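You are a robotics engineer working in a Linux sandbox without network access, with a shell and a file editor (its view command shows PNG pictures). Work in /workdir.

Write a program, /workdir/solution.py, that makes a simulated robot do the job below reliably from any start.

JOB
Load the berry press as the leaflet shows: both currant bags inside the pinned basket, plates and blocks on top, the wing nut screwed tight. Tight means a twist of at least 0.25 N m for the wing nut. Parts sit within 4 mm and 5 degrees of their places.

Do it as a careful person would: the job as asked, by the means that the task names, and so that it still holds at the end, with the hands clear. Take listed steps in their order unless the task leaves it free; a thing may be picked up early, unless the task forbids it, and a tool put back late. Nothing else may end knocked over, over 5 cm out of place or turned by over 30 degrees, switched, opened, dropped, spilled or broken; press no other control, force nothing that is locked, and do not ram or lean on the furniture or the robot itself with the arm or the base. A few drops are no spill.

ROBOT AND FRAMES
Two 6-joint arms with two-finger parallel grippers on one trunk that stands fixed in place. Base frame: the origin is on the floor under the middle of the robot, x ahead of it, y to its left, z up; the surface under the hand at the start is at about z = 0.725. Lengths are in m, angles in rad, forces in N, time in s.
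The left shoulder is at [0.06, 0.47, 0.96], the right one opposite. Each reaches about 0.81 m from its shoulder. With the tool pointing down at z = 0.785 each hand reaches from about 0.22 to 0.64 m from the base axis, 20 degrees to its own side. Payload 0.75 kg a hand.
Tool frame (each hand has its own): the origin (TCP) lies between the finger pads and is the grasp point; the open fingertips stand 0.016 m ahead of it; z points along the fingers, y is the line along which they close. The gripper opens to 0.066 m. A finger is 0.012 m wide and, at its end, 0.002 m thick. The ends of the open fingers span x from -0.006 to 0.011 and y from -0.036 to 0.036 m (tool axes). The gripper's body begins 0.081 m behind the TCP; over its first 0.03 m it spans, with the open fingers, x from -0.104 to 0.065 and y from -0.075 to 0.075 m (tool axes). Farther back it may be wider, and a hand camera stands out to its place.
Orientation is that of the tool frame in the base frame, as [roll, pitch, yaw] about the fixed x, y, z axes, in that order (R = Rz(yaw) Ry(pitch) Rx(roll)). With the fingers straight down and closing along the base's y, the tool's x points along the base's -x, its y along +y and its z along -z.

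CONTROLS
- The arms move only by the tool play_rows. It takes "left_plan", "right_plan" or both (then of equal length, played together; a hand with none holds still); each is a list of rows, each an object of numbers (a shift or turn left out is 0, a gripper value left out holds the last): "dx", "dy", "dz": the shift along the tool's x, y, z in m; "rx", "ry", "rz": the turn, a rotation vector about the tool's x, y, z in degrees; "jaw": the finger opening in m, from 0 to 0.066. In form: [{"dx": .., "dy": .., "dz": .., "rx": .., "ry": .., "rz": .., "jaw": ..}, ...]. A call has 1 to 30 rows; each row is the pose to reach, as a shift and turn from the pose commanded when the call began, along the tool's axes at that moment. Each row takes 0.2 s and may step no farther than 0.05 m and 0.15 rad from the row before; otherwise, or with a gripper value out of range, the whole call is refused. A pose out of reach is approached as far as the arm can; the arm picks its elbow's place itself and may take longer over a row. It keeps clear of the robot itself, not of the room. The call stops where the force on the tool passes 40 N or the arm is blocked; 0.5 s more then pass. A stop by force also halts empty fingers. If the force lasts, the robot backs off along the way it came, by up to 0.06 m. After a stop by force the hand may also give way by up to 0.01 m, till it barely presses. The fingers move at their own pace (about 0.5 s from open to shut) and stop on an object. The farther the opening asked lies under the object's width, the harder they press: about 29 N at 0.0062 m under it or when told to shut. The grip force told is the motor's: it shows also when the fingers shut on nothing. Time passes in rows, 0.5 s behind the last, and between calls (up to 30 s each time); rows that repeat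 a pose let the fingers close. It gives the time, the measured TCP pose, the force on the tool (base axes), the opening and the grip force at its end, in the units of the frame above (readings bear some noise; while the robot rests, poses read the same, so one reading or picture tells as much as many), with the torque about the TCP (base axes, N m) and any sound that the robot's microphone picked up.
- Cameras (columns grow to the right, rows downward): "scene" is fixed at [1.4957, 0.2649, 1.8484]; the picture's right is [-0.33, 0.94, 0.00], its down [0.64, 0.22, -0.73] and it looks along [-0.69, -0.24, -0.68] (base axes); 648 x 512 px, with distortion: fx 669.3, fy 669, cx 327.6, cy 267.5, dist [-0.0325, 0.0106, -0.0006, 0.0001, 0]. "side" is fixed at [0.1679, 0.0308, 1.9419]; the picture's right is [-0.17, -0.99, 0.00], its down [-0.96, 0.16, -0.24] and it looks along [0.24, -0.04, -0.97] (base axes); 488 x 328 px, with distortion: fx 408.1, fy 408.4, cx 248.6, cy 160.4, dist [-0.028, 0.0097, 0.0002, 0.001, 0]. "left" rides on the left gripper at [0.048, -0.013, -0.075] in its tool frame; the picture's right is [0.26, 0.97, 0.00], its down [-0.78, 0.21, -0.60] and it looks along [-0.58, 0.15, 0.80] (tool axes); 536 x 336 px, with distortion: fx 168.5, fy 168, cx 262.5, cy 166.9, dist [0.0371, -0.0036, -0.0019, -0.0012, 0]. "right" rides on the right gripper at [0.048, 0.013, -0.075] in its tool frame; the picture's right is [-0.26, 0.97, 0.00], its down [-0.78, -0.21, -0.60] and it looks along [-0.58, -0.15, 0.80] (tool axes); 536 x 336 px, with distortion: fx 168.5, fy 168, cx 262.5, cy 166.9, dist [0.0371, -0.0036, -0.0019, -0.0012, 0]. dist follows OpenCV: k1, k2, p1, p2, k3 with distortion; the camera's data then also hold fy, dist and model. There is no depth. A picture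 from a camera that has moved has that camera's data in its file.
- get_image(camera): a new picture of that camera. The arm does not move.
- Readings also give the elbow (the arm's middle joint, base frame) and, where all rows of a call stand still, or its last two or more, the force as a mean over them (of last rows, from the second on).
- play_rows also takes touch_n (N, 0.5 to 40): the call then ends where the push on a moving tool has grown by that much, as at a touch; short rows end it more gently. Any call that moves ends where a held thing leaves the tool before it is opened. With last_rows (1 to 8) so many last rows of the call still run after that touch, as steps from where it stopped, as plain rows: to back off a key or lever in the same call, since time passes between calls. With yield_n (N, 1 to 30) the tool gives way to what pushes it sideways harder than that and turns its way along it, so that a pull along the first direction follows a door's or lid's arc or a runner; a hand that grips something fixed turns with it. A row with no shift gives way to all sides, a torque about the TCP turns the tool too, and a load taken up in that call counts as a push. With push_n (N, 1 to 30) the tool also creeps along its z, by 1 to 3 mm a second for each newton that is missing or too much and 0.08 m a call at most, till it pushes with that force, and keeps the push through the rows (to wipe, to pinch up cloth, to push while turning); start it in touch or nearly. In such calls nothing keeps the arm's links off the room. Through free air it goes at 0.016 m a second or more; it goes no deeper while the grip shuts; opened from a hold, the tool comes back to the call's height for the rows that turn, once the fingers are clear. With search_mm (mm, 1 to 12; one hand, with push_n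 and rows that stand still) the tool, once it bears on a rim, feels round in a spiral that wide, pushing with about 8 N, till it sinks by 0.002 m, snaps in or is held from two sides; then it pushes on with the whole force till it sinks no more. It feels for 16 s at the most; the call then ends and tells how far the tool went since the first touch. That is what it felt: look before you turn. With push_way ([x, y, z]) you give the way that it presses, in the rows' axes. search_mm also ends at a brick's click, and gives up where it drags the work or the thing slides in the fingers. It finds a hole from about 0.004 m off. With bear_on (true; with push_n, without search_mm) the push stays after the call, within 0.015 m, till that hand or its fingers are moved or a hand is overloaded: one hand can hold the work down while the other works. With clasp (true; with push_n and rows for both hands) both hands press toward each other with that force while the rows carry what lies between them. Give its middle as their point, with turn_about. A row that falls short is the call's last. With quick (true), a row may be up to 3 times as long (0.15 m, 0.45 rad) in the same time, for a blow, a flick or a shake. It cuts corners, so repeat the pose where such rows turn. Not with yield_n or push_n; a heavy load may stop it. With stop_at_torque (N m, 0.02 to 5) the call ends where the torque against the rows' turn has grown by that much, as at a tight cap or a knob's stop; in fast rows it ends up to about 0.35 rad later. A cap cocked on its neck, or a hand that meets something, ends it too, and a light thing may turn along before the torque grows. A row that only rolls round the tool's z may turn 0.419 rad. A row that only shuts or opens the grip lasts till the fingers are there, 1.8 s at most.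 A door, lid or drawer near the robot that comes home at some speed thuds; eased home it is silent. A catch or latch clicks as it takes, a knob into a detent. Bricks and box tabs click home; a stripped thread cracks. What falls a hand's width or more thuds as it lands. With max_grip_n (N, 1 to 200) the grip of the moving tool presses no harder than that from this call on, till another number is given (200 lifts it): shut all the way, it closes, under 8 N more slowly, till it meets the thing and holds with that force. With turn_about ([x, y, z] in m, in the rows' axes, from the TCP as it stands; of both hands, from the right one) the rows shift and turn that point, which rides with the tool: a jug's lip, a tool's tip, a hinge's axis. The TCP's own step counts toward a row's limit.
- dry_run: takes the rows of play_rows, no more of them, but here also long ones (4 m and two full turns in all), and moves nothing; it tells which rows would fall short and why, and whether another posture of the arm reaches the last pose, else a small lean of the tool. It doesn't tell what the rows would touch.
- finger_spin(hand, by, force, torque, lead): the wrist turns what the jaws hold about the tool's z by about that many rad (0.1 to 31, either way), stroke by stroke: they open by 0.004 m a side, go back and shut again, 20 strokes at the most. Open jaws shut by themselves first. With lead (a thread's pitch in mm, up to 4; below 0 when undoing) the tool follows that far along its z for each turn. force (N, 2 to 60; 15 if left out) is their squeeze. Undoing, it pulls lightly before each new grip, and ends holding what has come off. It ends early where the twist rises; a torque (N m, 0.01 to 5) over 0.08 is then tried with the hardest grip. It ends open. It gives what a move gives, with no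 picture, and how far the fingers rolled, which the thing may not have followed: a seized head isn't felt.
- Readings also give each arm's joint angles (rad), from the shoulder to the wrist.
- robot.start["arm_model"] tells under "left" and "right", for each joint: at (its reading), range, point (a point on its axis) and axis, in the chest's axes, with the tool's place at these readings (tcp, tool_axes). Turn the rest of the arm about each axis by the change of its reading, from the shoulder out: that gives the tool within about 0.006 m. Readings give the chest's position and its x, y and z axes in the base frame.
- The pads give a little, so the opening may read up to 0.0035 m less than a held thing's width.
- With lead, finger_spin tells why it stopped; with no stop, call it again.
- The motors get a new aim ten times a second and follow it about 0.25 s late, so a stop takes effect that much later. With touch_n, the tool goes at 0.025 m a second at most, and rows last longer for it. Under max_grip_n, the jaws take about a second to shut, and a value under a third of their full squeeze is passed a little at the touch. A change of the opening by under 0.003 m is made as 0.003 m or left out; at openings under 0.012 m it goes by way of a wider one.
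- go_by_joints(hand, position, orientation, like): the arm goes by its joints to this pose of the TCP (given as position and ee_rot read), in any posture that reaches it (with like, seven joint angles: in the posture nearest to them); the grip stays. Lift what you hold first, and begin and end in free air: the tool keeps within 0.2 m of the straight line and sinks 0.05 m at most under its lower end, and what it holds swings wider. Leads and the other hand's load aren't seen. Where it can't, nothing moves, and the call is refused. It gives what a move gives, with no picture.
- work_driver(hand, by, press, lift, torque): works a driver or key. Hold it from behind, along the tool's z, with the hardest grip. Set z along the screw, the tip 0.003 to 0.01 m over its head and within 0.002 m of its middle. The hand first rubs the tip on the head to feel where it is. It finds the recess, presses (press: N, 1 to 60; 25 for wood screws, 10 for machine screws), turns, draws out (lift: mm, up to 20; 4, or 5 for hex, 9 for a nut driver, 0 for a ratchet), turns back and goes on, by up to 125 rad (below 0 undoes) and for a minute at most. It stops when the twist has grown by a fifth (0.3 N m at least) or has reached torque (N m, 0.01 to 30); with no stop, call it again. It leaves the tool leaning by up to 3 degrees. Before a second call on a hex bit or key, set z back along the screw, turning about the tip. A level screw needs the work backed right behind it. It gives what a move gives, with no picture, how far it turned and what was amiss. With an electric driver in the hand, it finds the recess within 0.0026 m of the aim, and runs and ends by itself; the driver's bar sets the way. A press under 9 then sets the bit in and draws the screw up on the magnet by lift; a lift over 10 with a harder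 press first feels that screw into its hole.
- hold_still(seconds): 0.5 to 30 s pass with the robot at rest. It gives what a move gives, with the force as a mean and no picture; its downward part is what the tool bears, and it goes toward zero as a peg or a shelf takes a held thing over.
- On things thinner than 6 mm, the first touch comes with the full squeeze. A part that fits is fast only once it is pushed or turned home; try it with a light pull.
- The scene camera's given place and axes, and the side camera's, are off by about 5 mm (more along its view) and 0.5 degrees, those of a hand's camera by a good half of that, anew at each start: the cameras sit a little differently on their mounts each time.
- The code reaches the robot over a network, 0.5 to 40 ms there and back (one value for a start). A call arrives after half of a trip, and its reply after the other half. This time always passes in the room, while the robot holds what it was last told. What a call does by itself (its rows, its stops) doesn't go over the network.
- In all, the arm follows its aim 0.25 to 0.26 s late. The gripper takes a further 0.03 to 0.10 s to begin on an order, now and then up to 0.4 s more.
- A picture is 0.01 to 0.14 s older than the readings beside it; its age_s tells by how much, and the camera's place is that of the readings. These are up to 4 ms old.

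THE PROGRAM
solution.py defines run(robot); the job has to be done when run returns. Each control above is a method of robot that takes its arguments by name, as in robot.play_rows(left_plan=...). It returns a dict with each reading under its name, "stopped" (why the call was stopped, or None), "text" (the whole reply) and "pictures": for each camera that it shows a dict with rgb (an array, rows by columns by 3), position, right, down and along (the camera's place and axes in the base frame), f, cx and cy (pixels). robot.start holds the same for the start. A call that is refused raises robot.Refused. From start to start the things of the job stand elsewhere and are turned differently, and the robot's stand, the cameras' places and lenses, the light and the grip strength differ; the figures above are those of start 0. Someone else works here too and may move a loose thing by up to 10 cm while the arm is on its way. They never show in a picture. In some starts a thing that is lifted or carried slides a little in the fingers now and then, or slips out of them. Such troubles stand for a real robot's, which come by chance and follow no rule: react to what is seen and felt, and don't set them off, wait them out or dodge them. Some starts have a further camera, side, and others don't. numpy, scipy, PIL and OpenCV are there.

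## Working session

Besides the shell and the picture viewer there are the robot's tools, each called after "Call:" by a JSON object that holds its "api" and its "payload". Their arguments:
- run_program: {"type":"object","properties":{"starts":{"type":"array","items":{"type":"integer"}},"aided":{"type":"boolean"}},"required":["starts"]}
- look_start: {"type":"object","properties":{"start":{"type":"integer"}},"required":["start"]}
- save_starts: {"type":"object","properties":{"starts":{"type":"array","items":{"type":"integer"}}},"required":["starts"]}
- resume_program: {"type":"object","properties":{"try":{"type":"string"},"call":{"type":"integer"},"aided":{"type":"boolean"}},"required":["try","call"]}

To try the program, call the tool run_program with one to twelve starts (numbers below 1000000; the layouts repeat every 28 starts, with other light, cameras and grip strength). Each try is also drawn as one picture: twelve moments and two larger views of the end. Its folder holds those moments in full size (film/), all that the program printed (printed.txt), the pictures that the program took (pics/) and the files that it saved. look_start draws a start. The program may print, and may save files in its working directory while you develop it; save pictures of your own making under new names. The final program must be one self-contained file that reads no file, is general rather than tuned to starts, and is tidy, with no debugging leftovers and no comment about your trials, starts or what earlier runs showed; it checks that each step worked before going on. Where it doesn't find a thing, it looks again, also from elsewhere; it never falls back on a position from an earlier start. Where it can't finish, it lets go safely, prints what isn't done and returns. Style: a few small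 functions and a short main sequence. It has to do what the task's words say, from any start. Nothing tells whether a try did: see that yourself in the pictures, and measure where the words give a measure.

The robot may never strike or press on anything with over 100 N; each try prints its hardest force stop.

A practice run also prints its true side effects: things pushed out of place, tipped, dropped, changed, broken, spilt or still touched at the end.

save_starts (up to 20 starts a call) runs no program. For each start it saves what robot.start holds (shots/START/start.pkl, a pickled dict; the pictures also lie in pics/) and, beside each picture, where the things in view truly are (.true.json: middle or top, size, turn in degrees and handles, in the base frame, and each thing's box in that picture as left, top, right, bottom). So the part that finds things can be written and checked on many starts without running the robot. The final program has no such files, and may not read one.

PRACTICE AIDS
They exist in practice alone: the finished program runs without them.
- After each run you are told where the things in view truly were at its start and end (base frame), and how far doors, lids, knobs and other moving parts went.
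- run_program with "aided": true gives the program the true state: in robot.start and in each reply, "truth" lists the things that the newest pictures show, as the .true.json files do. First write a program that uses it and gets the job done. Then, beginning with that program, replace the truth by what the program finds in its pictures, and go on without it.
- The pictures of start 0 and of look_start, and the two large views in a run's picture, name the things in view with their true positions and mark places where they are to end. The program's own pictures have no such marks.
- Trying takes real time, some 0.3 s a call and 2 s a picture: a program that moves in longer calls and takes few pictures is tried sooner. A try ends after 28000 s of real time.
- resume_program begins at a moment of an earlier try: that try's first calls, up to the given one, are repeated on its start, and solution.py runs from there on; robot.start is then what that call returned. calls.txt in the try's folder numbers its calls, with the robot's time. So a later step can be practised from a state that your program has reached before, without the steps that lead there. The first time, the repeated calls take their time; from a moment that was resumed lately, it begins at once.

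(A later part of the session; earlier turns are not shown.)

```bash
cd /workdir && cat src/d_world.py src/e_arm.py
```

```text
# ---------------------------------------------------------------- where things are

COUNTS = dict(press=1, leaflet=1, black=1, green=1, bag=2, holder=1, plate=2, block=2, nut=1, pin=2)
WOBBLE = spread(1.5, .4)
ON_TABLE = spread((20, 20, .3), (.2, .2, 15))
GOOD_FIT = dict(press=.42, leaflet=.35, black=.4, green=.4, bag=.45, holder=.5, plate=.45, block=.5, nut=.45, pin=.4)
# Changes of pose that leave a thing looking much the same.
STAVES = [turn(z=k * 15.2 * DEG) for k in range(-2, 3)]
LOOKALIKES = dict(press=[turn(z=k * 12 * DEG) for k in range(-2, 3)], black=STAVES, green=STAVES,
                  pin=[np.eye(4), shift(z=.102) @ turn(x=np.pi)])


def resting(kind):
    """How a thing rests on the table, with its middle over the origin."""
    mesh = SHAPES[kind]
    T = turn(x=90 * DEG * (kind == "pin")) @ pose(-mesh.middle)
    return shift(z=-min(apply(T, mesh.cloud)[:, 2].min(), T[2, 3])) @ T


LAST_SEEN = 2  # The weight of a hint at where a thing got lost.
Hint = namedtuple("Hint", "weight kind spot")
Find = namedtuple("Find", "score gain kind T whole")


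class Thing:
    def __init__(self, kind, slot):
        self.kind, self.mesh, self.slot = kind, SHAPES[kind], slot
        self.T = None
        self.fit, self.clear, self.corrections, self.mishaps = None, False, 0, []
        self.loose = kind != "leaflet"

    @property
    def middle(self):
        return apply(self.T, self.mesh.middle[None])[0]

    def slop(self, view):
        """The covariance of what flaws of the model and of the picture do to one fit."""
        way = self.middle - view.T[:3, 3]
        L = lever(self.T[:3, 3], self.middle)
        shifts = (way @ way) * (np.outer(way, way) * (.002 / self.mesh.bulk) ** 2 + np.eye(3) * .001 ** 2)
        doubt = block_diag(shifts, np.eye(3) * (.4 * DEG + norm(way) * .002 / self.mesh.bulk) ** 2)
        return L @ doubt @ L.T * dict(bag=6, leaflet=400).get(self.kind, 1)


class World:
    """The poses of all things and the errors of the arms' readings, in one Kalman filter."""

    def __init__(self, robot, arms):
        self.robot, self.arms = robot, arms
        kinds = [kind for kind, count in COUNTS.items() for _ in range(count)]
        self.things = [Thing(kind, slice(24 + 6 * k, 30 + 6 * k)) for k, kind in enumerate(kinds)]
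        self.P = np.eye(24 + 6 * len(kinds))
        self.hints, self.placed, self.extent, self.tight = [], {}, None, False
        for k, arm in enumerate(arms):
            arm.slot, arm.seen = slice(12 * k, 12 * k + 12), arm.read
            # The joints' offsets nearly cancel at the tool, in the middle of its workspace.
            S = arm.sway(shift(.5, .2 * arm.side, TABLE + .1) @ DOWN)[:3, :6] / (3 * MM)
            self.P[arm.slot, arm.slot] = block_diag(inv(np.eye(6) / (3 * DEG) ** 2 + S.T @ S), np.diag(WOBBLE ** 2))

    def known(self, *kinds):
        return [t for t in self.things if t.T is not None and (not kinds or t.kind in kinds)]

    @property
    def press(self):
        if self.things[0].T is None:
            raise Trouble("the press is not where it was")
        return self.things[0]

    def missing(self):
        return [t for t in self.things if t.T is None]

    def loosen(self, node, T, scatter, frame=None):
        """Adds doubt about a pose: scatter holds in the axes and about the origin of frame."""
        frame = pose(T[:3, 3]) if frame is None else frame
        L = lever(T[:3, 3], frame[:3, 3]) @ np.kron(np.eye(2), frame[:3, :3]) * scatter
        self.P[node.slot, node.slot] += L @ L.T

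    def put(self, thing, T, scatter, frame=None):
        thing.T = T
        self.P[thing.slot] = self.P[:, thing.slot] = 0
        self.loosen(thing, T, scatter, frame)

    def unseat(self, thing):
        thing.loose, self.placed = True, {key: t for key, t in self.placed.items() if t is not thing}

    def lose(self, thing, spot):
        thing.T = None
        self.unseat(thing)
        self.hints.append(Hint(LAST_SEEN, thing.kind, spot))

    def doubt(self, arm):
        """The covariance of the tool's pose."""
        S = arm.sway(arm.read)
        return S @ self.P[arm.slot, arm.slot] @ S.T

    def bodies(self, arm, things):
        return [(t.mesh, t.T) for t in things] + finger_bodies(arm.true, arm.width)

    def predict(self, arm):
        """Takes the arm's way since its last picture into account."""
        way = gap(arm.read, arm.seen)
        far = min(norm(way[:3]) / .25 + norm(way[3:]) / 1.5, 1.5)
        kept, wobble, A = .96 * np.exp(-far), slice(arm.slot.start + 6, arm.slot.stop), np.eye(len(self.P))
        arm.errors[6:] *= kept
        A[wobble] *= kept
        if arm.load:
            A[arm.load.slot, arm.load.slot] = np.kron(np.eye(2), rot(way[3:]))
        self.P = A @ self.P @ A.T
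        self.P[wobble, wobble] += np.diag(WOBBLE ** 2) * (1 - kept ** 2)
        if arm.load:
            arm.load.T = arm.true @ arm.in_hand
        for thing in self.known():
            self.loosen(thing, thing.T, spread((.3, .3, .03), (.03, .03, .3)))
        arm.seen = arm.read
        return far

    def correct(self, arm, view, things, step):
        arm.errors += step[arm.slot]
        view.T = arm.true @ arm.mount
        if arm.load:
            arm.load.T = arm.true @ arm.in_hand
        for thing in things:
            thing.T = nudge(thing.T, step[thing.slot])
        if arm.load:
            arm.in_hand = inv(arm.true) @ arm.load.T

    def update(self, arm, view, coarse=False, slid=False):
        """Lays the known things' edges on the picture, and notes how well each one fits."""
        things, prior = self.known(), inv(self.P)
        view.T = arm.true @ arm.mount
        total, S = np.zeros(len(prior)), arm.sway(arm.read)
        if coarse:
            render, doubt = Render(view, self.bodies(arm, things)), self.doubt(arm)
            fixed = [k for k, t in enumerate(things) if t is not arm.load]
            step = render.search(fixed, np.sqrt(np.diag(doubt)) + spread(1.5, .2), arm.true[:3, 3], 700)
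            total[arm.slot] = -self.P[arm.slot, arm.slot] @ S.T @ np.linalg.solve(doubt, step)
            if slid:
                step = render.search([things.index(arm.load)], spread(2.5, 4), arm.true[:3, 3])
                total[arm.load.slot] = lever(arm.load.T[:3, 3], arm.true[:3, 3]) @ step
            self.correct(arm, view, things, total)
        for reach, blurs in ROUNDS:
            render = Render(view, self.bodies(arm, things))
            edges = {t: render.edges(k) for k, t in enumerate(things)}
            edges = {t: e.scan(reach) for t, e in edges.items() if len(e.uv) >= LEAST_EDGES}
            for blur in blurs:
                H, b, shares = prior.copy(), -prior @ total, {}
                for thing, edge in edges.items():
                    A = np.zeros((6, len(b)))
                    A[:, thing.slot] = np.eye(6)
                    if thing is not arm.load:
                        A[:, arm.slot] = -lever(thing.T[:3, 3], arm.read[:3, 3]) @ S
                    part, pull, shares[thing] = edge.pull(thing.T, blur)
                    K = A.T @ inv(np.eye(6) + part @ thing.slop(view)) * (slid or thing is not arm.load)
                    H += K @ part @ A
                    b += K @ pull
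                step = np.linalg.solve(H, b)
                total += step
                self.correct(arm, view, things, step)
        self.P = inv(H)
        for k, thing in enumerate(things):
            thing.fit = shares[thing] * render.likeness(k) ** .5 if thing in shares else None
            thing.clear = thing in shares and render.shown(k) > .7 and near(view, thing.middle)

    def look(self, arm, anew=()):
        """Takes a picture, brings everything up to date with it, and looks anew for what does not fit."""
        view, far, load = arm.picture(), self.predict(arm), arm.load
        small = load is not None and load.kind == "pin"
        slid = load is not None and (arm.imprint is None or shifted(view, *arm.imprint, slack=small))
        if slid:
            self.loosen(load, load.T, spread((1.5, .6, 1.5), (1.2, 3.5, 1.5)) / (1 + small), arm.true @ pose(PAD))
        self.update(arm, view, far > .25 or slid, slid)
        if slid and not small:
            self.refit(arm, view, load, arm.true @ pose(PAD), (0, 1, 0), spread(3, 3))
            arm.in_hand = inv(arm.true) @ load.T
        if slid:
            render = Render(view, self.bodies(arm, [load]))
            mask = render.material[render.face] == MATERIALS.index("brass") if small else render.body[render.face] == 0
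            arm.imprint = view.relief(), cv2.dilate(mask.astype("f4"), np.ones((5, 5))) * render.free
        doubtful = {t: (t.T, t.middle) for t in self.known()
                    if t.loose and t is not arm.load and (t in anew or t.clear and t.fit < .85 * GOOD_FIT[t.kind])}
        for thing in doubtful:
            thing.T = None
        self.discover(arm, view, [(thing.kind, [T]) for thing, (T, _) in doubtful.items()])
        for thing, (T, spot) in doubtful.items():
            if thing.T is None and (thing.fit or 0) > .7 * GOOD_FIT[thing.kind] and not self.taken(spot):
                thing.T = T
            elif thing.T is None:
                self.lose(thing, spot)
        return view

    def refit(self, arm, view, thing, frame, axis, scatter):
        """Searches round a thing that may have turned far about an axis of a frame. Takes a clearly better fit."""
        others, pivot = self.bodies(arm, [t for t in self.known() if t is not thing]), frame[:3, 3]
        first, best = thing.T, max(1.3 * (thing.fit or 0), .5 * GOOD_FIT[thing.kind])
        for angle in np.arange(-28, 29, 7) * DEG:
            T = frame @ turn(*angle * np.array(axis)) @ inv(frame) @ first
            step = Render(view, [(thing.mesh, T)] + others).search([0], scatter, pivot, 300)
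            T, score = fit(view, thing.mesh, nudge(T, lever(T[:3, 3], pivot) @ step), spread(2, 2.5), others)
            score *= np.exp(-.35 * norm(gap(T, first)[3:]))
            if score > best:
                thing.T, thing.fit, best = T, score, score

    def taken(self, spot):
        """Whether a known thing is at this spot or covers it."""
        ways = [apply(t.T, t.mesh.cloud) - spot for t in self.known() if t.kind != "leaflet"]
        return (any(norm((spot - t.middle)[:2]) < .02 for t in self.known())
                or any(((norm(way[:, :2], axis=1) < .003) & (way[:, 2] > .01)).sum() for way in ways))

    def identify(self, arm, view, kind, guesses):
        """The best fit of a thing of this kind, starting from some guesses of its pose."""
        mesh, others = SHAPES[kind], self.bodies(arm, self.known())
        lean = np.sqrt(np.diag(self.doubt(arm))[3:5].max()) / DEG

        def attempt(start):
            part = view.window(apply(start, mesh.middle[None])[0], mesh.radius)
            scatter = np.maximum(settled(kind, start)[1] / 2, spread((0, 0, 1 + 2 * lean), (lean, lean, 12)))
            T, score = fit(part, mesh, start, scatter, others)
            render = Render(part, [(mesh, T)] + others)
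            whole = render.shown(0) > (.15 if kind == "leaflet" else .7)
            return Find(score, render.gain(0), kind, T, whole)

        best = max(map(attempt, guesses), key=attrgetter("score"), default=Find(0, 0, kind, None, False))
        if best.score > .15 and kind in LOOKALIKES:
            best = max((attempt(best.T @ change) for change in LOOKALIKES[kind]), key=attrgetter("score"))
        return best

    def unexplained(self, arm, view):
        """The tint, against the table's, of what no known thing covers; and what the fingers leave free."""
        render = Render(view, self.bodies(arm, self.known()))
        mask = render.free & (cv2.dilate((render.face > 0).astype("u1"), np.ones((3, 3))) == 0)
        return (view.tint - tint((1, 1, 1))) * mask[..., None], render.free

    def spout_heading(self, arm, view):
        """The press's heading by its spout, a narrow red streak outside the rim. None if the view hides it."""
        render = Render(view, self.bodies(arm, [t for t in self.known() if t is not self.press]))
        r, a = np.meshgrid(np.array([108, 111, 114]) * MM, np.arange(0, 360, 2) * DEG)
        uv = view.project(self.press.T[:3, 3] + np.stack([r * np.sin(a), -r * np.cos(a), 0 * a + 36 * MM], -1))
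        red = pick(view.tint[..., 1] * (render.free & (render.face == 0)), uv).mean((1, 2))
        peak = red - np.maximum(np.roll(red, 4), np.roll(red, -4)).clip(0)
        return a[peak.argmax(), 0] if peak.max() > .25 else None

    def candidates(self, arm, view, kind):
        """Groups of poses at which the view may show a thing of this kind that is not known yet."""
        if kind == "leaflet":
            bodies = self.bodies(arm, self.known())
            behind = [flat(p.T[0, 3] + .2, p.T[1, 3], 0) for p in self.known("press")]
            return [[nudge(T, Render(view, [(SHAPES[kind], T)] + bodies).search(
                [0], spread((40, 60, 0), (0, 0, 7)), T[:3, 3], 1000))] for T in behind if near(view, T[:3, 3])]
        contrast, free = self.unexplained(arm, view)
        return ([matches(view, contrast, kind, spot) for spot in spots(view, contrast, free, kind)]
                + [propped(view, t.T) for t in self.known("holder") if kind == "pin" and near(view, t.middle)])

    def discover(self, arm, view, leads=()):
        """Searches a view for things whose place is not known. What explains most of a spot gets it."""
        kinds = [kind for kind in COUNTS if any(t.kind == kind for t in self.missing())]
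        leads = [*leads] + [(kind, guesses) for kind in kinds for guesses in self.candidates(arm, view, kind)]
        finds = [self.identify(arm, view, *lead) for lead in leads]
        claimed, count = [], len(self.known())
        for find in sorted(finds, key=lambda find: -find.gain * find.score):
            wanted = [t for t in self.missing() if t.kind == find.kind]
            if find.score < .6 * GOOD_FIT[find.kind] or not wanted:
                continue
            spot = apply(find.T, SHAPES[find.kind].middle[None])[0]
            if self.taken(spot) or any(norm(spot - other) < .03 for other in claimed):
                continue
            claimed.append(spot)
            if find.whole and find.score > GOOD_FIT[find.kind]:
                self.put(wanted[0], *settled(find.kind, find.T))
            else:
                self.hints.append(Hint(find.score / GOOD_FIT[find.kind], find.kind, spot))
        if len(self.known()) > count:
            self.update(arm, view)


def shifted(view, relief, mask, slack):
    """Whether the edges of an earlier picture fit better away from where they were, by more than slack pixels."""
    now = np.pad(view.relief(), 12)
    match = cv2.matchTemplate(now, relief * mask, cv2.TM_CCORR) / np.sqrt(cv2.matchTemplate(now ** 2, mask, cv2.TM_CCORR) + .01)
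    return match[12 - slack:13 + slack, 12 - slack:13 + slack].max() < .88 * match.max()


def near(view, point):
    """Whether the view looks down on a point steeply enough to tell what lies there."""
    way = point - view.T[:3, 3]
    return norm(way[:2]) < -way[2]


def spots(view, contrast, free, kind):
    """Places, with table round them, whose colour suggests a thing of this kind."""
    mesh, cell = SHAPES[kind], .005
    grid = table_grid(cell, apply(resting(kind), mesh.middle[None])[0, 2])
    colour, plain = np.array(COLOURS[MATERIALS[mesh.material[0]]]), (contrast ** 2).sum(2)
    miss = [((contrast + tint((1, 1, 1)) - painted(colour, np.array(up))) ** 2).sum(2) for up in (0, 1)]
    alike = (np.minimum(*miss) < np.minimum(plain, .1)).astype("f4")
    blur = .45 * mesh.bulk / cell
    blobs = cv2.GaussianBlur(pick(alike, view.project(grid))[..., 0], (0, 0), blur)
    peaks = (blobs == cv2.dilate(blobs, np.ones((2 * int(2 * blur) + 1,) * 2))) & (blobs > .15)
    a, found = np.arange(0, 360, 15) * DEG, []
    for spot in grid[peaks][np.argsort(-blobs[peaks])]:
        ring = view.project(spot + min(mesh.radius + .01, .12) * np.c_[np.cos(a), np.sin(a), 0 * a])
        shown = lookup(free, ring)
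        if near(view, spot) and shown.mean() > .4 and (lookup(plain, ring)[shown] < .1).mean() > (.5 * (kind != "press")):
            found.append(spot)
    return found[:4]


def matches(view, contrast, kind, spot):
    """The three poses of a thing near a spot whose colours best explain the picture."""
    mesh, rest, found = SHAPES[kind], resting(kind), []
    part = view.window(spot, mesh.radius)
    left, top = (view.K - part.K)[:2, 2].round().astype(int)
    seen = contrast[top:, left:][:part.valid.shape[0], :part.valid.shape[1]]
    slack = int(min(seen.shape[:2]) * .2) + 1
    seen = cv2.copyMakeBorder(seen, *[slack] * 4, cv2.BORDER_CONSTANT, value=0)
    for yaw in np.arange(0, dict(press=15, block=180, holder=180, nut=180).get(kind, 360), 15) * DEG:
        T = flat(*spot[:2], yaw) @ rest
        middle = apply(T, mesh.middle[None])[0]
        render = Render(part, [(mesh, T)])
        drawn = (render.colour - render.colour[0])[render.face]
        _, best, _, where = cv2.minMaxLoc(2 * cv2.matchTemplate(seen, drawn, cv2.TM_CCORR) - (drawn ** 2).sum())
        ray = part.T[:3, :3] @ inv(part.K) @ np.r_[part.project(middle[None])[0] + where - slack, 1]
        found.append((best, pose(part.T[:3, 3] + ray * (middle[2] - part.T[2, 3]) / ray[2] - middle) @ T))
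    return [T for best, T in sorted(found, key=lambda match: -match[0])[:3] if best > 0]


def propped(view, holder):
    """Poses of a pin that leans on the holder's edge and has its head where the picture is yellowest."""
    poses = np.array([holder @ turn(z=side * 90 * DEG) @ shift(along * MM, out * MM) @ turn(x=25 * DEG)
                      for side, (out, width) in enumerate(((47, 45), (67, 25)) * 2) for along in range(-width, width + 1, 4)])
    yellow = pick(view.tint, view.project(apply(poses, SHAPES["pin"].middle[None])))[:, 0] @ [0, -1, 1]
    return [poses[k] for k in np.argsort(-yellow)[:3] if yellow[k] > .3]


def settled(kind, T):
    """The pose of rest on the table that is nearest to T, and the doubt about it. A propped pin stays as it is."""
    if kind == "pin" and T[2, 2] > .5:
        return T, spread((20, 20, 2), 15)
    rest, middle = resting(kind), apply(T, SHAPES[kind].middle[None])[0]
    R = T[:3, :3] @ rest[:3, :3].T
    return flat(*middle[:2], np.arctan2(R[1, 0] - R[0, 1], R[0, 0] + R[1, 1])) @ rest, ON_TABLE


# ---------------------------------------------------------------- arms

def eased(rows):
    """Shares of a way that takes about that many rows at full pace, and begins and ends gently."""
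    t = np.linspace(0, 1, int(1.5 * rows) + 3)[1:]
    return np.sin(t * np.pi / 2) ** 2


def straight(start, end, pace=0.03):
    step = gap(end, start)
    return [nudge(start, step * t) for t in eased(max(norm(step[:3]) / pace, norm(step[3:]) / 0.1))]


def wiggle(T, reach):
    """Poses that spiral out from T, sideways and in heading, and back again."""
    t = np.linspace(0, 1, 28)[1:]
    size, a = reach * np.minimum(1, 4 * np.minimum(t, 1 - t)), 6 * np.pi * t
    return [nudge(T, step) for step in np.c_[np.cos(a), np.sin(a), 0 * a, 0 * a, 0 * a, .6 * np.sin(a * 2 / 3)]
            * size[:, None] * spread(1, 1)] if reach else []


class Arm:
    """One arm: kinematics, and moves that make up for the friction in its joints."""

    LOWEST = np.array([-2.0, -0.3, 0.33, -2.2, 0.25, -2.95])
    HIGHEST = np.array([2.0, 2.2, 2.5, 2.2, 2.1, 2.95])
    LAG = np.array([[-.13, .25, -.8, -.2, -.2, -.2], [.13, 2.65, .05, .2, .2, .2]]) * DEG
    LAG_RANGE = np.array([.15, .6, .6, .2, .3, .2]) * DEG

    def __init__(self, robot, name):
        model = robot.start["arm_model"][name]
        shoulder, elbow, wrist = np.array(model["point"])[[1, 3, 5]]
        self.robot, self.name = robot, name
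        self.side = np.sign(shoulder[1])
        self.shoulder = shoulder + robot.start["chest position"]
        self.upper, self.fore, self.hand = norm([elbow - shoulder, wrist - elbow, model["tcp"] - wrist], axis=1)
        self.lag = self.LAG.copy()
        self.jaw = OPEN
        self.errors = np.zeros(12)  # Offsets of the six joints, and a nudge of the tool for all else.
        self.greys, self.mounts, self.mount = [], [], None
        self.load = self.source = self.in_hand = self.imprint = None
        self.note(robot.start)
        self.sent = self.read

    @property
    def true(self):
        """Where the tool really is, as far as the pictures tell."""
        return self.reached(self.joints(self.read))

    def picture(self):
        """Takes a picture. The first few also serve to find out how the camera sits on the hand."""
        view = View(self.robot.get_image(camera=self.name)["pictures"][self.name], self.greys)
        self.greys.append(view.grey)
        if len(self.mounts) < 7:
            self.mounts.append(camera_mount(copy(view), self.read, self.width))
            self.mount = nudge(self.mounts[0], np.median([gap(m, self.mounts[0]) for m in self.mounts], 0))
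        return view

    def joints(self, T):
        """Azimuth, lift, elbow bend, forearm roll, wrist pitch and spin for tool poses."""
        a, b = self.upper, self.fore
        wrist = T[..., :3, 3] - self.hand * T[..., :3, 2] - self.shoulder
        far = norm(wrist, axis=-1)
        azimuth = np.arctan2(wrist[..., 1], wrist[..., 0])
        bend = np.arccos(((far ** 2 - a * a - b * b) / (2 * a * b)).clip(-1, 1))
        lift = np.arcsin(wrist[..., 2] / far) + np.arctan2(b * np.sin(bend), a + b * np.cos(bend))
        forearm = Rotation.from_euler("ZY", np.stack([azimuth, bend - lift], -1)).inv().as_matrix()
        G = forearm @ T[..., :3, :3] @ rot((0, -np.pi / 2, 0))
        return np.stack([azimuth, lift, bend, np.arctan2(G[..., 1, 0], -G[..., 2, 0]),
                         np.arccos(G[..., 0, 0].clip(-1, 1)), np.arctan2(G[..., 0, 1], G[..., 0, 2])], -1)

    def tool(self, q):
        azimuth = rot((0, 0, q[0]))
        forearm = azimuth @ rot((0, q[2] - q[1], 0))
        R = forearm @ Rotation.from_euler("XYX", q[3:]).as_matrix() @ rot((0, np.pi / 2, 0))
        elbow = self.shoulder + self.upper * azimuth @ [np.cos(q[1]), 0, np.sin(q[1])]
        return pose(elbow + self.fore * forearm[:, 0] + self.hand * R[:, 2], R)

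    def reached(self, readings):
        return nudge(self.tool(readings + self.errors[:6]), self.errors[6:])

    def readings(self, T):
        """What the joints read with the tool at these true poses, or as near to them as it reaches."""
        q = self.joints(self.within_reach(nudge(T, -self.errors[6:]))) - self.errors[:6]
        q[..., 4] = np.minimum(q[..., 4], self.HIGHEST[4] + .03)
        return q

    def sway(self, T):
        """How each of the errors nudges the tool at a pose."""
        q = self.joints(T)
        return np.c_[np.transpose([gap(self.tool(q + 1e-5 * e), self.tool(q)) / 1e-5 for e in np.eye(6)]), np.eye(6)]

    def within_reach(self, T):
        """Draws poses in toward the shoulder where the elbow would be nearly straight."""
        wrist = T[..., :3, 3] - self.hand * T[..., :3, 2] - self.shoulder
        longest = (self.upper + self.fore) * np.cos(self.LOWEST[2] / 2)
        share = np.sqrt(longest ** 2 - wrist[..., 2:] ** 2) / norm(wrist[..., :2], axis=-1, keepdims=True)
        T = T.copy()
        T[..., :2, 3] -= wrist[..., :2] * (1 - share).clip(0)
        return T

    def forearm(self, T):
        """Points along the underside of the forearm for tool poses."""
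        azimuth, lift, bend = np.moveaxis(self.joints(T)[..., None, :3], -1, 0)
        way = np.stack([np.cos(bend - lift) * np.cos(azimuth), np.cos(bend - lift) * np.sin(azimuth), np.sin(lift - bend)], -1)
        return apply(T, np.array([[0, 0, -self.hand]])) - way * np.linspace(.04, .2, 7)[:, None] - [0, 0, .04]

    def margin(self, T):
        """How far (rad) the joints stay from their limits with the tool at these true poses."""
        q = self.joints(T) - self.errors[:6]
        return np.minimum(q - self.LOWEST, self.HIGHEST - q).min(-1)

    def note(self, reply):
        rotation = Rotation.from_euler("xyz", reply[self.name + "_ee_rot"]).as_matrix()
        self.read = pose(reply[self.name + "_position"], rotation)
        self.width = reply[self.name + "_width"]
        self.reply = reply

    def jump(self, T):
        """Goes to a pose by the joints, which also makes the commanded pose known."""
        angles = Rotation.from_matrix(T[:3, :3]).as_euler("xyz")
        self.sent = T
        self.note(self.robot.go_by_joints(hand=self.name, position=T[:3, 3].tolist(), orientation=angles.tolist()))

    def give_up(self, reason):
        self.jump(self.read)
        raise Trouble(f"the {self.name} arm was stopped: {reason}")

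    def play(self, aims, **guard):
        """Commands these poses one after the other, in rows short enough for the robot."""
        poses = [self.sent]
        for aim in aims:
            last, step = poses[-1], gap(aim, poses[-1])
            count = int(max(norm(step[:3]) / 0.048, norm(step[3:]) / 0.145)) + 1
            poses += [nudge(last, step * (k + 1) / count) for k in range(count)]
        for first in range(1, len(poses), 30):
            steps = [gap(inv(self.sent) @ T, np.eye(4)) / spread(1000, 1) for T in poses[first:first + 30]]
            rows = [dict(zip(("dx", "dy", "dz", "rx", "ry", "rz"), step.tolist()), jaw=self.jaw) for step in steps]
            self.note(self.robot.play_rows(**{self.name + "_plan": rows}, **guard))
            self.sent = poses[first + len(rows) - 1]
            if self.reply["stopped"] or norm(gap(self.sent, self.read)[:3]) > .08:
                self.give_up(self.reply["stopped"] or "it fell short")
            if self.load and self.width < EMPTY:
                self.give_up("the fingers are empty")

    def follow(self, path, free=True, **guard):
        """Leads the tool through poses. Each joint is commanded ahead by its lag for the way that it moves.

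        The shoulder's lag grows with the reach. In free air, what is left of the error corrects the lags.
        """
        at, aim, way, aims = self.joints(self.read), self.joints(self.sent), np.full(6, -1), []
        for q, T in zip(self.readings(np.array(path)), path):
            moves, lag = np.abs(q - at) > 0.05 * DEG, self.lag.copy()
            lag[:, 1] *= .4 + 1.2 * norm((T[:3, 3] - self.shoulder)[:2])
            way = np.where(moves, q > at, way)
            aim = np.where(moves, q + lag[way, range(6)], aim)
            at = np.where(moves, q, at)
            aims.append(self.tool(aim))
        self.play(aims + aims[-1:], **guard)
        if free and norm(gap(self.tool(at), self.read)[:2]) > .02:
            self.give_up("it strayed")
        if free:
            moved = np.flatnonzero(way >= 0)
            self.lag[way[moved], moved] += 0.3 * (at - self.joints(self.read))[moved]
            self.lag = self.lag.clip(self.LAG - self.LAG_RANGE, self.LAG + self.LAG_RANGE)

    def line(self, goal, pace=0.02, free=True):
        self.follow(straight(self.true, goal, pace), free)

    def grip(self, opening):
        """Moves the fingers, once the hand no longer bears down on anything."""
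        for _ in range(8):
            if self.reply[self.name + "_wrist_force"][2] > 11:
                self.play([shift(z=MM) @ self.sent])
        for _ in range(3):
            with suppress(Trouble):
                self.jaw = min(opening, OPEN)
                return self.play([self.sent] * 3)
            self.jaw = min(max(self.width, 0), OPEN)  # The fingertips may have caught on the table.
            self.line(shift(z=1.5 * MM) @ self.true, free=False)
        raise Trouble("the fingers cannot move")
```

```bash
cd /workdir && cat src/f_plan.py src/g_grasp.py
```

```text
# ---------------------------------------------------------------- ways through the room

# Boxes round the hand in the tool frame: hand camera, rail, camera bracket, wrist.
HAND = Mesh.cover(MM * np.concatenate([box(28, 71, -30, 30, -92, -55), box(-41, 41, -79, 79, -116, -65),
                                       box(-119, -30, -27, 27, -142, -85), box(-45, 45, -41, 41, -240, -110)]), .012)
FINGER_SKIN = Mesh.cover(FINGERS[1].quads, .005)


def hand_points(opening):
    finger = FINGER_SKIN + [0, opening / 2, 0]
    return np.concatenate([HAND, finger, finger * [1, -1, 1]])


class Terrain:
    """The height of what stands on and round the table, seen from above."""

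    CELL, CORNER = .0015, np.array([0, -.75])

    def __init__(self, world, without=()):
        self.heights, self.widened = np.full((700, 1000), TABLE - .003, "f4"), {}
        self.heights[:int(.18 / self.CELL)] = .835  # The robot's platform.
        for hint in world.hints:
            if hint[:2] == (LAST_SEEN, "press"):  # Its spindle may stand anywhere round there.
                cv2.circle(self.heights, np.array(self.cells(hint.spot))[::-1].tolist(), int(.2 / self.CELL), THREAD, -1)
        self.heights[:, int(1.42 / self.CELL):] = 2  # The wall on the left.
        for thing in world.known():
            if thing not in without:
                points = apply(thing.T, thing.mesh.skin)
                np.maximum.at(self.heights, self.cells(points), points[:, 2].astype("f4"))

    def cells(self, points):
        index = ((points[..., :2] - self.CORNER) / self.CELL).astype(int)
        return index[..., 0].clip(0, 699), index[..., 1].clip(0, 999)

    def room(self, points, margin):
        """How far sets of points stay above everything within a margin round them."""
        if margin not in self.widened:
            disk = cv2.getStructuringElement(cv2.MORPH_ELLIPSE, (2 * round(margin / self.CELL) + 1,) * 2)
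            self.widened[margin] = cv2.dilate(self.heights, disk)
        return (points[..., 2] - self.widened[margin][self.cells(points)]).min(-1)


def route(world, arm, goal):
    """Tool poses that lead to the goal over all things. A load is kept low, so that it cannot fall far."""
    start, terrain = arm.true, Terrain(world, [arm.load])
    points = [hand_points(arm.jaw), hand_points(arm.width)] + ([apply(arm.in_hand, arm.load.mesh.cloud)] if arm.load else [])
    a, b = arm.readings(np.array([start, goal]))
    across = np.array([arm.reached(q) for q in np.linspace(a, b, 2 + int(pacing(arm, [start, goal])[-1] * 1.5))])
    apart = cdist(across[:, :2, 3], across[:, :2, 3]) + cdist(*[pacing(arm, across)[:, None]] * 2) * .008
    if arm.load:
        across[:, 2, 3] = np.minimum(across[:, 2, 3], start[2, 3])
    for _ in range(3):
        room = np.minimum(terrain.room(apply(across, np.concatenate(points)), .025) - .028,
                          terrain.room(arm.forearm(across), .04))
        need = np.minimum(-room, TABLE + .36 - across[:, 2, 3])
        across[:, 2, 3] += (need - (8 if arm.load else 1.5) * apart ** 2).max(1).clip(0)
        across = np.array([arm.reached(q) for q in arm.readings(across)])
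    rows = pacing(arm, across)
    path = [arm.reached(q) for q in interp1d(rows / rows[-1], arm.readings(across), axis=0)(eased(rows[-1]))]
    return straight(start, level(start, across[0])) + path + straight(level(goal, across[-1]), goal)


def level(T, other):
    """A pose, raised to the height of another."""
    return shift(z=other[2, 3] - T[2, 3]) @ T


def pacing(arm, poses):
    """How many rows at full pace it takes to get from the first of some tool poses to each one."""
    poses = np.array(poses)
    turns, shifts = np.diff(arm.readings(poses), axis=0), np.diff(poses[:, :3, 3], axis=0)
    return np.r_[0, np.cumsum(np.maximum(abs(turns).max(1) / .11, norm(shifts, axis=1) / .035) + .001)]


def travel(world, arm, goal):
    for other in world.arms:
        if other is not arm and norm((other.true - home(other))[:3, 3]) > .05:
            other.follow(route(world, other, home(other)))
    arm.follow(route(world, arm, goal))


def home(arm):
    return shift(.28, .44 * arm.side, TABLE + .3) @ DOWN


def strain(arm, tools):
    """A cost for the arm's posture at tool poses; infinite out of reach."""
    margin = arm.margin(tools)
    return np.where(margin > .03, (1 - margin / .3).clip(0) ** 2, np.inf)


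def view_of(world, point, distance, arms=None, yaw=0.0):
    """Takes the best placed arm to where its camera looks down on a point, turned by about yaw, and looks."""
    angles = DEG * np.array(list(product(range(-90, 91, 30), range(-40, 21, 10), range(-30, 31, 15))))
    tools = np.tile(np.eye(4), (len(angles), 1, 1))
    tools[:, :3, :3] = Rotation.from_euler("ZYX", angles + [yaw, 0, 0]).as_matrix()
    tools = pose(point) @ tools @ DOWN @ shift(x=-.01, z=-distance)
    costs = (angles ** 2 * [.3, 3, 3]).sum(1) + (.03 - Terrain(world).room(apply(tools, hand_points(OPEN)), .025)).clip(0) * 1e3
    arms = arms or world.arms
    costs = np.array([costs + strain(arm, tools) for arm in arms])
    which, k = np.unravel_index(costs.argmin(), costs.shape)
    if costs[which, k] > 10:
        return view_of(world, point, distance + .04, arms, yaw) if distance < .35 else None
    arms[which].jaw = OPEN
    travel(world, arms[which], tools[k])
    return arms[which]


# ---------------------------------------------------------------- places on the press

FLOOR, THREAD = TABLE + 33.6 * MM, TABLE + 168.4 * MM
# The parts in the leaflet's order, with their sides of the press. Side 1 is the spout's.
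SIDES = dict(bag=(0, 1), black=(0,), green=(1,), pin=(0, 1), plate=(0, 1), block=(0, 1), nut=(0,))
TURNS = dict(pin=range(0, 360, 20), block=(0, 180), nut=range(0, 360, 20))
BAG_PLAY = np.array([1.5 * MM, 1.5 * MM, 1.5 * DEG])  # How far a bag may be off before its half has to follow it.
Seat = namedtuple("Seat", "kind side degrees")


def seats(kind, sides):
    return [Seat(kind, side, degrees) for side in sides for degrees in TURNS.get(kind, (0,))]


def place(world, kind, side):
    """Where a part belongs."""
    x, z = dict(pin=(77, 91.3), plate=(0, 106), block=(21, 133.6), nut=(0, 168.4)).get(kind, (0, 33.6))
    press = world.press.T
    return flat(*press[:2, 3], heading(press) + side * np.pi) @ shift(x * MM, 0, z * MM)


def seat_pose(world, seat, height=0):
    """Where to bring a part, while it is that high (mm): as near to its place as the parts that are in allow."""
    kind, side, degrees = seat
    T, sign = place(world, kind, side), 1 - 2 * side

    def point(name, x=0, y=0, z=0):
        return apply(world.placed[name].T, MM * np.array([[x, y, z]]))[0]

    if kind == "bag":
        T = T @ shift(y=.7 * MM)  # Room for a finger between the bags.
    elif kind in ("black", "green") and height > 20:
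        x, y, _ = apply(inv(T), point(("bag", side), z=66)[None])[0]
        off = np.array([x, y, heading(inv(T) @ world.placed["bag", side].T)])
        T = T @ flat(*off - off.clip(-BAG_PLAY, BAG_PLAY), 0)
    elif kind == "pin":
        T[:2, 3] = (point(("black", 0), 77 * sign, z=84) + 2 * point(("green", 1), -77 * sign, z=98))[:2] / 3
    elif kind == "plate":
        T[:2, 3] = (T[:2, 3] + point((("black", 0), ("green", 1))[side], z=90)[:2]) / 2
    elif kind == "block":
        a, b = point(("plate", 0), 21 * sign, 29, 27.6), point(("plate", 1), -21 * sign, 29, 27.6)
        x, _, z = apply(inv(T), (a + b)[None] / 2)[0]
        T = flat(*(T @ shift(x / 2))[:2, 3], np.arctan2(b[0] - a[0], a[1] - b[1]), T[2, 3] + z)
    return T @ turn(z=degrees * DEG)


def misfit(world, kind, side):
    """How far a part is from its place, with 1 for as much as may pass."""
    thing, goal = world.placed[kind, side], place(world, kind, side)
    marks = thing.mesh.middle[None] if kind in ("pin", "nut") else thing.mesh.crown
    miss = min((apply(thing.T, marks) - apply(goal @ turn(z=angle), marks) for angle in (0, np.pi)), key=norm) / MM
    return max(norm(miss.mean(0)) / (3.5 + 1.5 * (kind == "pin")), norm(miss, axis=1).max() / (5.5 + (kind == "bag")))


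# ---------------------------------------------------------------- grasps

# tool is a pose in the thing's frame. Rough grasps serve only to shift a thing on the table.
Grasp = namedtuple("Grasp", "tool width cost rough")
Option = namedtuple("Option", "cost arm grasp where spare")
Move = namedtuple("Move", "cost thing arm grasp spare where seat")
NO_MOVE, RELAY_COST = Move(np.inf, *[None] * 6), 1.5


def grasps(width, contacts, leans=range(-45, 46, 5), skews=(0,), rough=False):
    """Contacts are x, y, z (mm), the turn of the closing line from the thing's y (degrees), and a cost."""
    return [Grasp(pose(np.array(point) * MM) @ turn(z=(yaw + flip) * DEG) @ DOWN @ turn(y=lean * DEG)
                  @ turn(x=skew * DEG) @ pose(-PAD), width * MM, cost + (skew / 12) ** 2, rough or skew != 0)
            for *point, yaw, cost in contacts for flip in (0, 180) for lean in leans for skew in skews]


def on_arc(radius, height, angles, cost):
    return [(-radius * np.sin(a * DEG), radius * np.cos(a * DEG), height, a, (a / cost) ** 2) for a in angles]


SKEWED = dict(leans=range(-40, 41, 20), skews=(-24, -16, -8, 8, 16, 24))
HALF_GRASPS = grasps(8, on_arc(61, 86, np.arange(-3, 4) * 15.2, 35))
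GRASPS = dict(
    bag=grasps(43, [(x, 31 - x * x / 220, 58, -x / 4, (x / 20) ** 2) for x in range(-24, 25, 6)])
    + grasps(43, [(0, 31, 52, 0, 0)], **SKEWED),
    black=HALF_GRASPS,
    green=HALF_GRASPS,
    plate=grasps(14, [(x, 29, 22, 0, (x / 30) ** 2) for x in range(-30, 31, 6)])
    + grasps(18, [(0, 29, 32.5, 90, 1)], rough=True) + grasps(14, [(0, 29, 25, 0, 0)], **SKEWED),
    block=grasps(22, [(0, y, 17, 90, (y / 30) ** 2) for y in range(-30, 31, 6)])
    + grasps(22, [(0, 0, 17, 90, 0)], **SKEWED),
    nut=grasps(31, [(0, 0, 25, a, (a / 60) ** 2) for a in (-30, -15, 0, 15, 30)])
    + grasps(31, [(0, 0, 27, 0, 0)], **SKEWED),
    pin=grasps(16, [(0, 0, 52, 90, 0)], [0, -15, -30, -45, -49, -53, -57, -61, -65])
    + grasps(16, [(0, 0, 51, 90, 0)], [*range(-130, -49, 10), *range(50, 131, 10)], range(-18, 19, 6), True)
    + grasps(6, [(0, 0, z, 90, 1) for z in (22, 32)], [*range(-120, -59, 15), *range(60, 121, 15)], rough=True))
# A long part should not stick out of the camera's picture.
GRASPS["block"] = [g._replace(cost=g.cost + (max(inv(g.tool)[0, 3] - .012, 0) / .012) ** 2) for g in GRASPS["block"]]
SPARE, TIGHT_SPARE = 16 * MM, 5 * MM


def present_grasp(arm):
    return Grasp(inv(arm.in_hand), arm.width, 0, False)


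def posture_cost(arm, tools):
    return strain(arm, tools) + .5 * (np.arccos(-tools[..., 2, 2].clip(-1, 1)) / (40 * DEG)) ** 2


def crowding(terrain, arm, tools, opening):
    """A cost for how near the arm comes to things on its way down to tool poses."""
    points = apply(tools, hand_points(opening))
    return np.select([terrain.room(arm.forearm(tools), .035) < 0]
                     + [terrain.room(points, margin * MM) < least * MM for margin, least in ((1.5, 0), (3, 1), (4.5, 2), (7.5, 3))],
                     [np.inf, np.inf, 1.5, .6, .2], 0)


def distrust(thing, tools):
    """A cost for grasps that are like those which went wrong with this thing."""
    return sum(np.exp(-((tools - tool) ** 2 * [4, 4, 4, 4000]).sum((1, 2))) for tool in thing.mishaps)


def options(world, thing, poses, taking, usable=None, arms=None):
    """The ways to take a thing from these poses, or to seat it at them; the cheapest first."""
    terrain, found = Terrain(world, [thing]), []
    usable = [g for g in usable or GRASPS[thing.kind] if taking or not g.rough]
    for width, group in groupby(usable, attrgetter("width")):
        group = list(group)
        holds = np.array([g.tool for g in group])
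        for T, arm, spare in product(poses, arms or world.arms, (SPARE, SPARE / 2) if taking else (TIGHT_SPARE,)):
            tools = T @ holds
            costs = posture_cost(arm, tools) + strain(arm, shift(z=.04) @ tools) + .8 * (spare == SPARE / 2)
            costs += distrust(thing, holds) / 2
            within = np.flatnonzero(costs < np.inf)
            costs[within] += crowding(terrain, arm, tools[within], width + spare)
            found += [Option(cost + g.cost / 2, arm, g, T, spare) for cost, g in zip(costs, group) if cost < np.inf]
    return sorted(found, key=attrgetter("cost"))


def free_spots(world, thing, terrain, keep_out):
    """Poses of rest on the table with room all round."""
    others = np.concatenate([keep_out] + [apply(t.T, t.mesh.cloud)[:, :2] for t in world.known() if t is not thing])
    tree, rest, grid = cKDTree(others), resting(thing.kind), table_grid(.03).reshape(-1, 3)
    grid = grid[terrain.room(grid[:, None], .03) > 0]
    poses = np.array([flat(x, y, yaw * DEG) @ rest for x, y, _ in grid for yaw in range(0, 360, 20)])
    points = apply(poses, thing.mesh.cloud[::len(thing.mesh.cloud) // 80])[..., :2]
    low, high = world.extent
    inside = ((points > low) & (points < high)).all((1, 2))
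    return poses[inside][tree.query(points[inside], distance_upper_bound=.02)[0].min(1) > .02]


def stopover(world, thing, picks, places=(), keep_out=np.empty((0, 2))):
    """The best move to a free spot of the table from which one of the places can be served."""
    legs = [varied(ends, resting(thing.kind)) for ends in ((picks, places) if places else (picks,))]
    terrain = Terrain(world, [thing])
    spots = free_spots(world, thing, terrain, keep_out)
    if not all(legs) or not len(spots):
        return NO_MOVE
    costs = [np.array([o.cost + posture_cost(o.arm, spots @ o.grasp.tool) for o in ends]) for ends in legs]
    ways = 3 * norm(spots[:, :2, 3] - thing.T[:2, 3], axis=1)

    def best(ends, costs, spot):
        likely = [ends[k]._replace(cost=costs[k]) for k in np.argsort(costs)[:4]]
        return min((o._replace(cost=o.cost + crowding(terrain, o.arm, spot @ o.grasp.tool, o.grasp.width + SPARE))
                    for o in likely), key=attrgetter("cost"))

    move, least = NO_MOVE, ways + sum(c.min(0) for c in costs)
    for k in np.argsort(least)[:300]:
        if least[k] < move.cost:
            first, *_ = ends = [best(ends, c[:, k], spots[k]) for ends, c in zip(legs, costs)]
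            cost = ways[k] + sum(o.cost for o in ends)
            if cost < move.cost:
                move = Move(cost, thing, first.arm, first.grasp, first.spare, spots[k], None)
    return move


def varied(found, rest):
    """Of each arm the best options, unlike in their slant, that keep the hand over the table for a thing at rest."""
    clear = [o for o in found if apply(rest @ o.grasp.tool, HAND)[:, 2].min() > 0]
    best = {(o.arm, *np.round(o.grasp.tool[:3, 1:3] * 5).ravel()): o for o in clear[::-1]}.values()
    ranked = sorted(best, key=attrgetter("cost"))
    return [o for arm in {o.arm for o in ranked} for o in [o for o in ranked if o.arm is arm][:30]]


def plan(world, thing, seats):
    """The best next move of a thing toward one of the seats."""
    poses = [seat_pose(world, seat) for seat in seats]
    picks, places = options(world, thing, [thing.T], True), options(world, thing, poses, False)
    if not picks or not places:
        return NO_MOVE
    taking, seat_of = {(o.arm, id(o.grasp)): o for o in picks[::-1]}, dict(zip(map(id, poses), seats))
    moves = [NO_MOVE] + [Move(pick.cost + o.cost, thing, o.arm, o.grasp, pick.spare, o.where, seat_of[id(o.where)])
                         for o in places if (pick := taking.get((o.arm, id(o.grasp))))]
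    if min(move.cost for move in moves) > picks[0].cost + places[0].cost + RELAY_COST:
        move = stopover(world, thing, picks, places)
        moves.append(move._replace(cost=move.cost + RELAY_COST))
    return min(moves, key=attrgetter("cost"))
```

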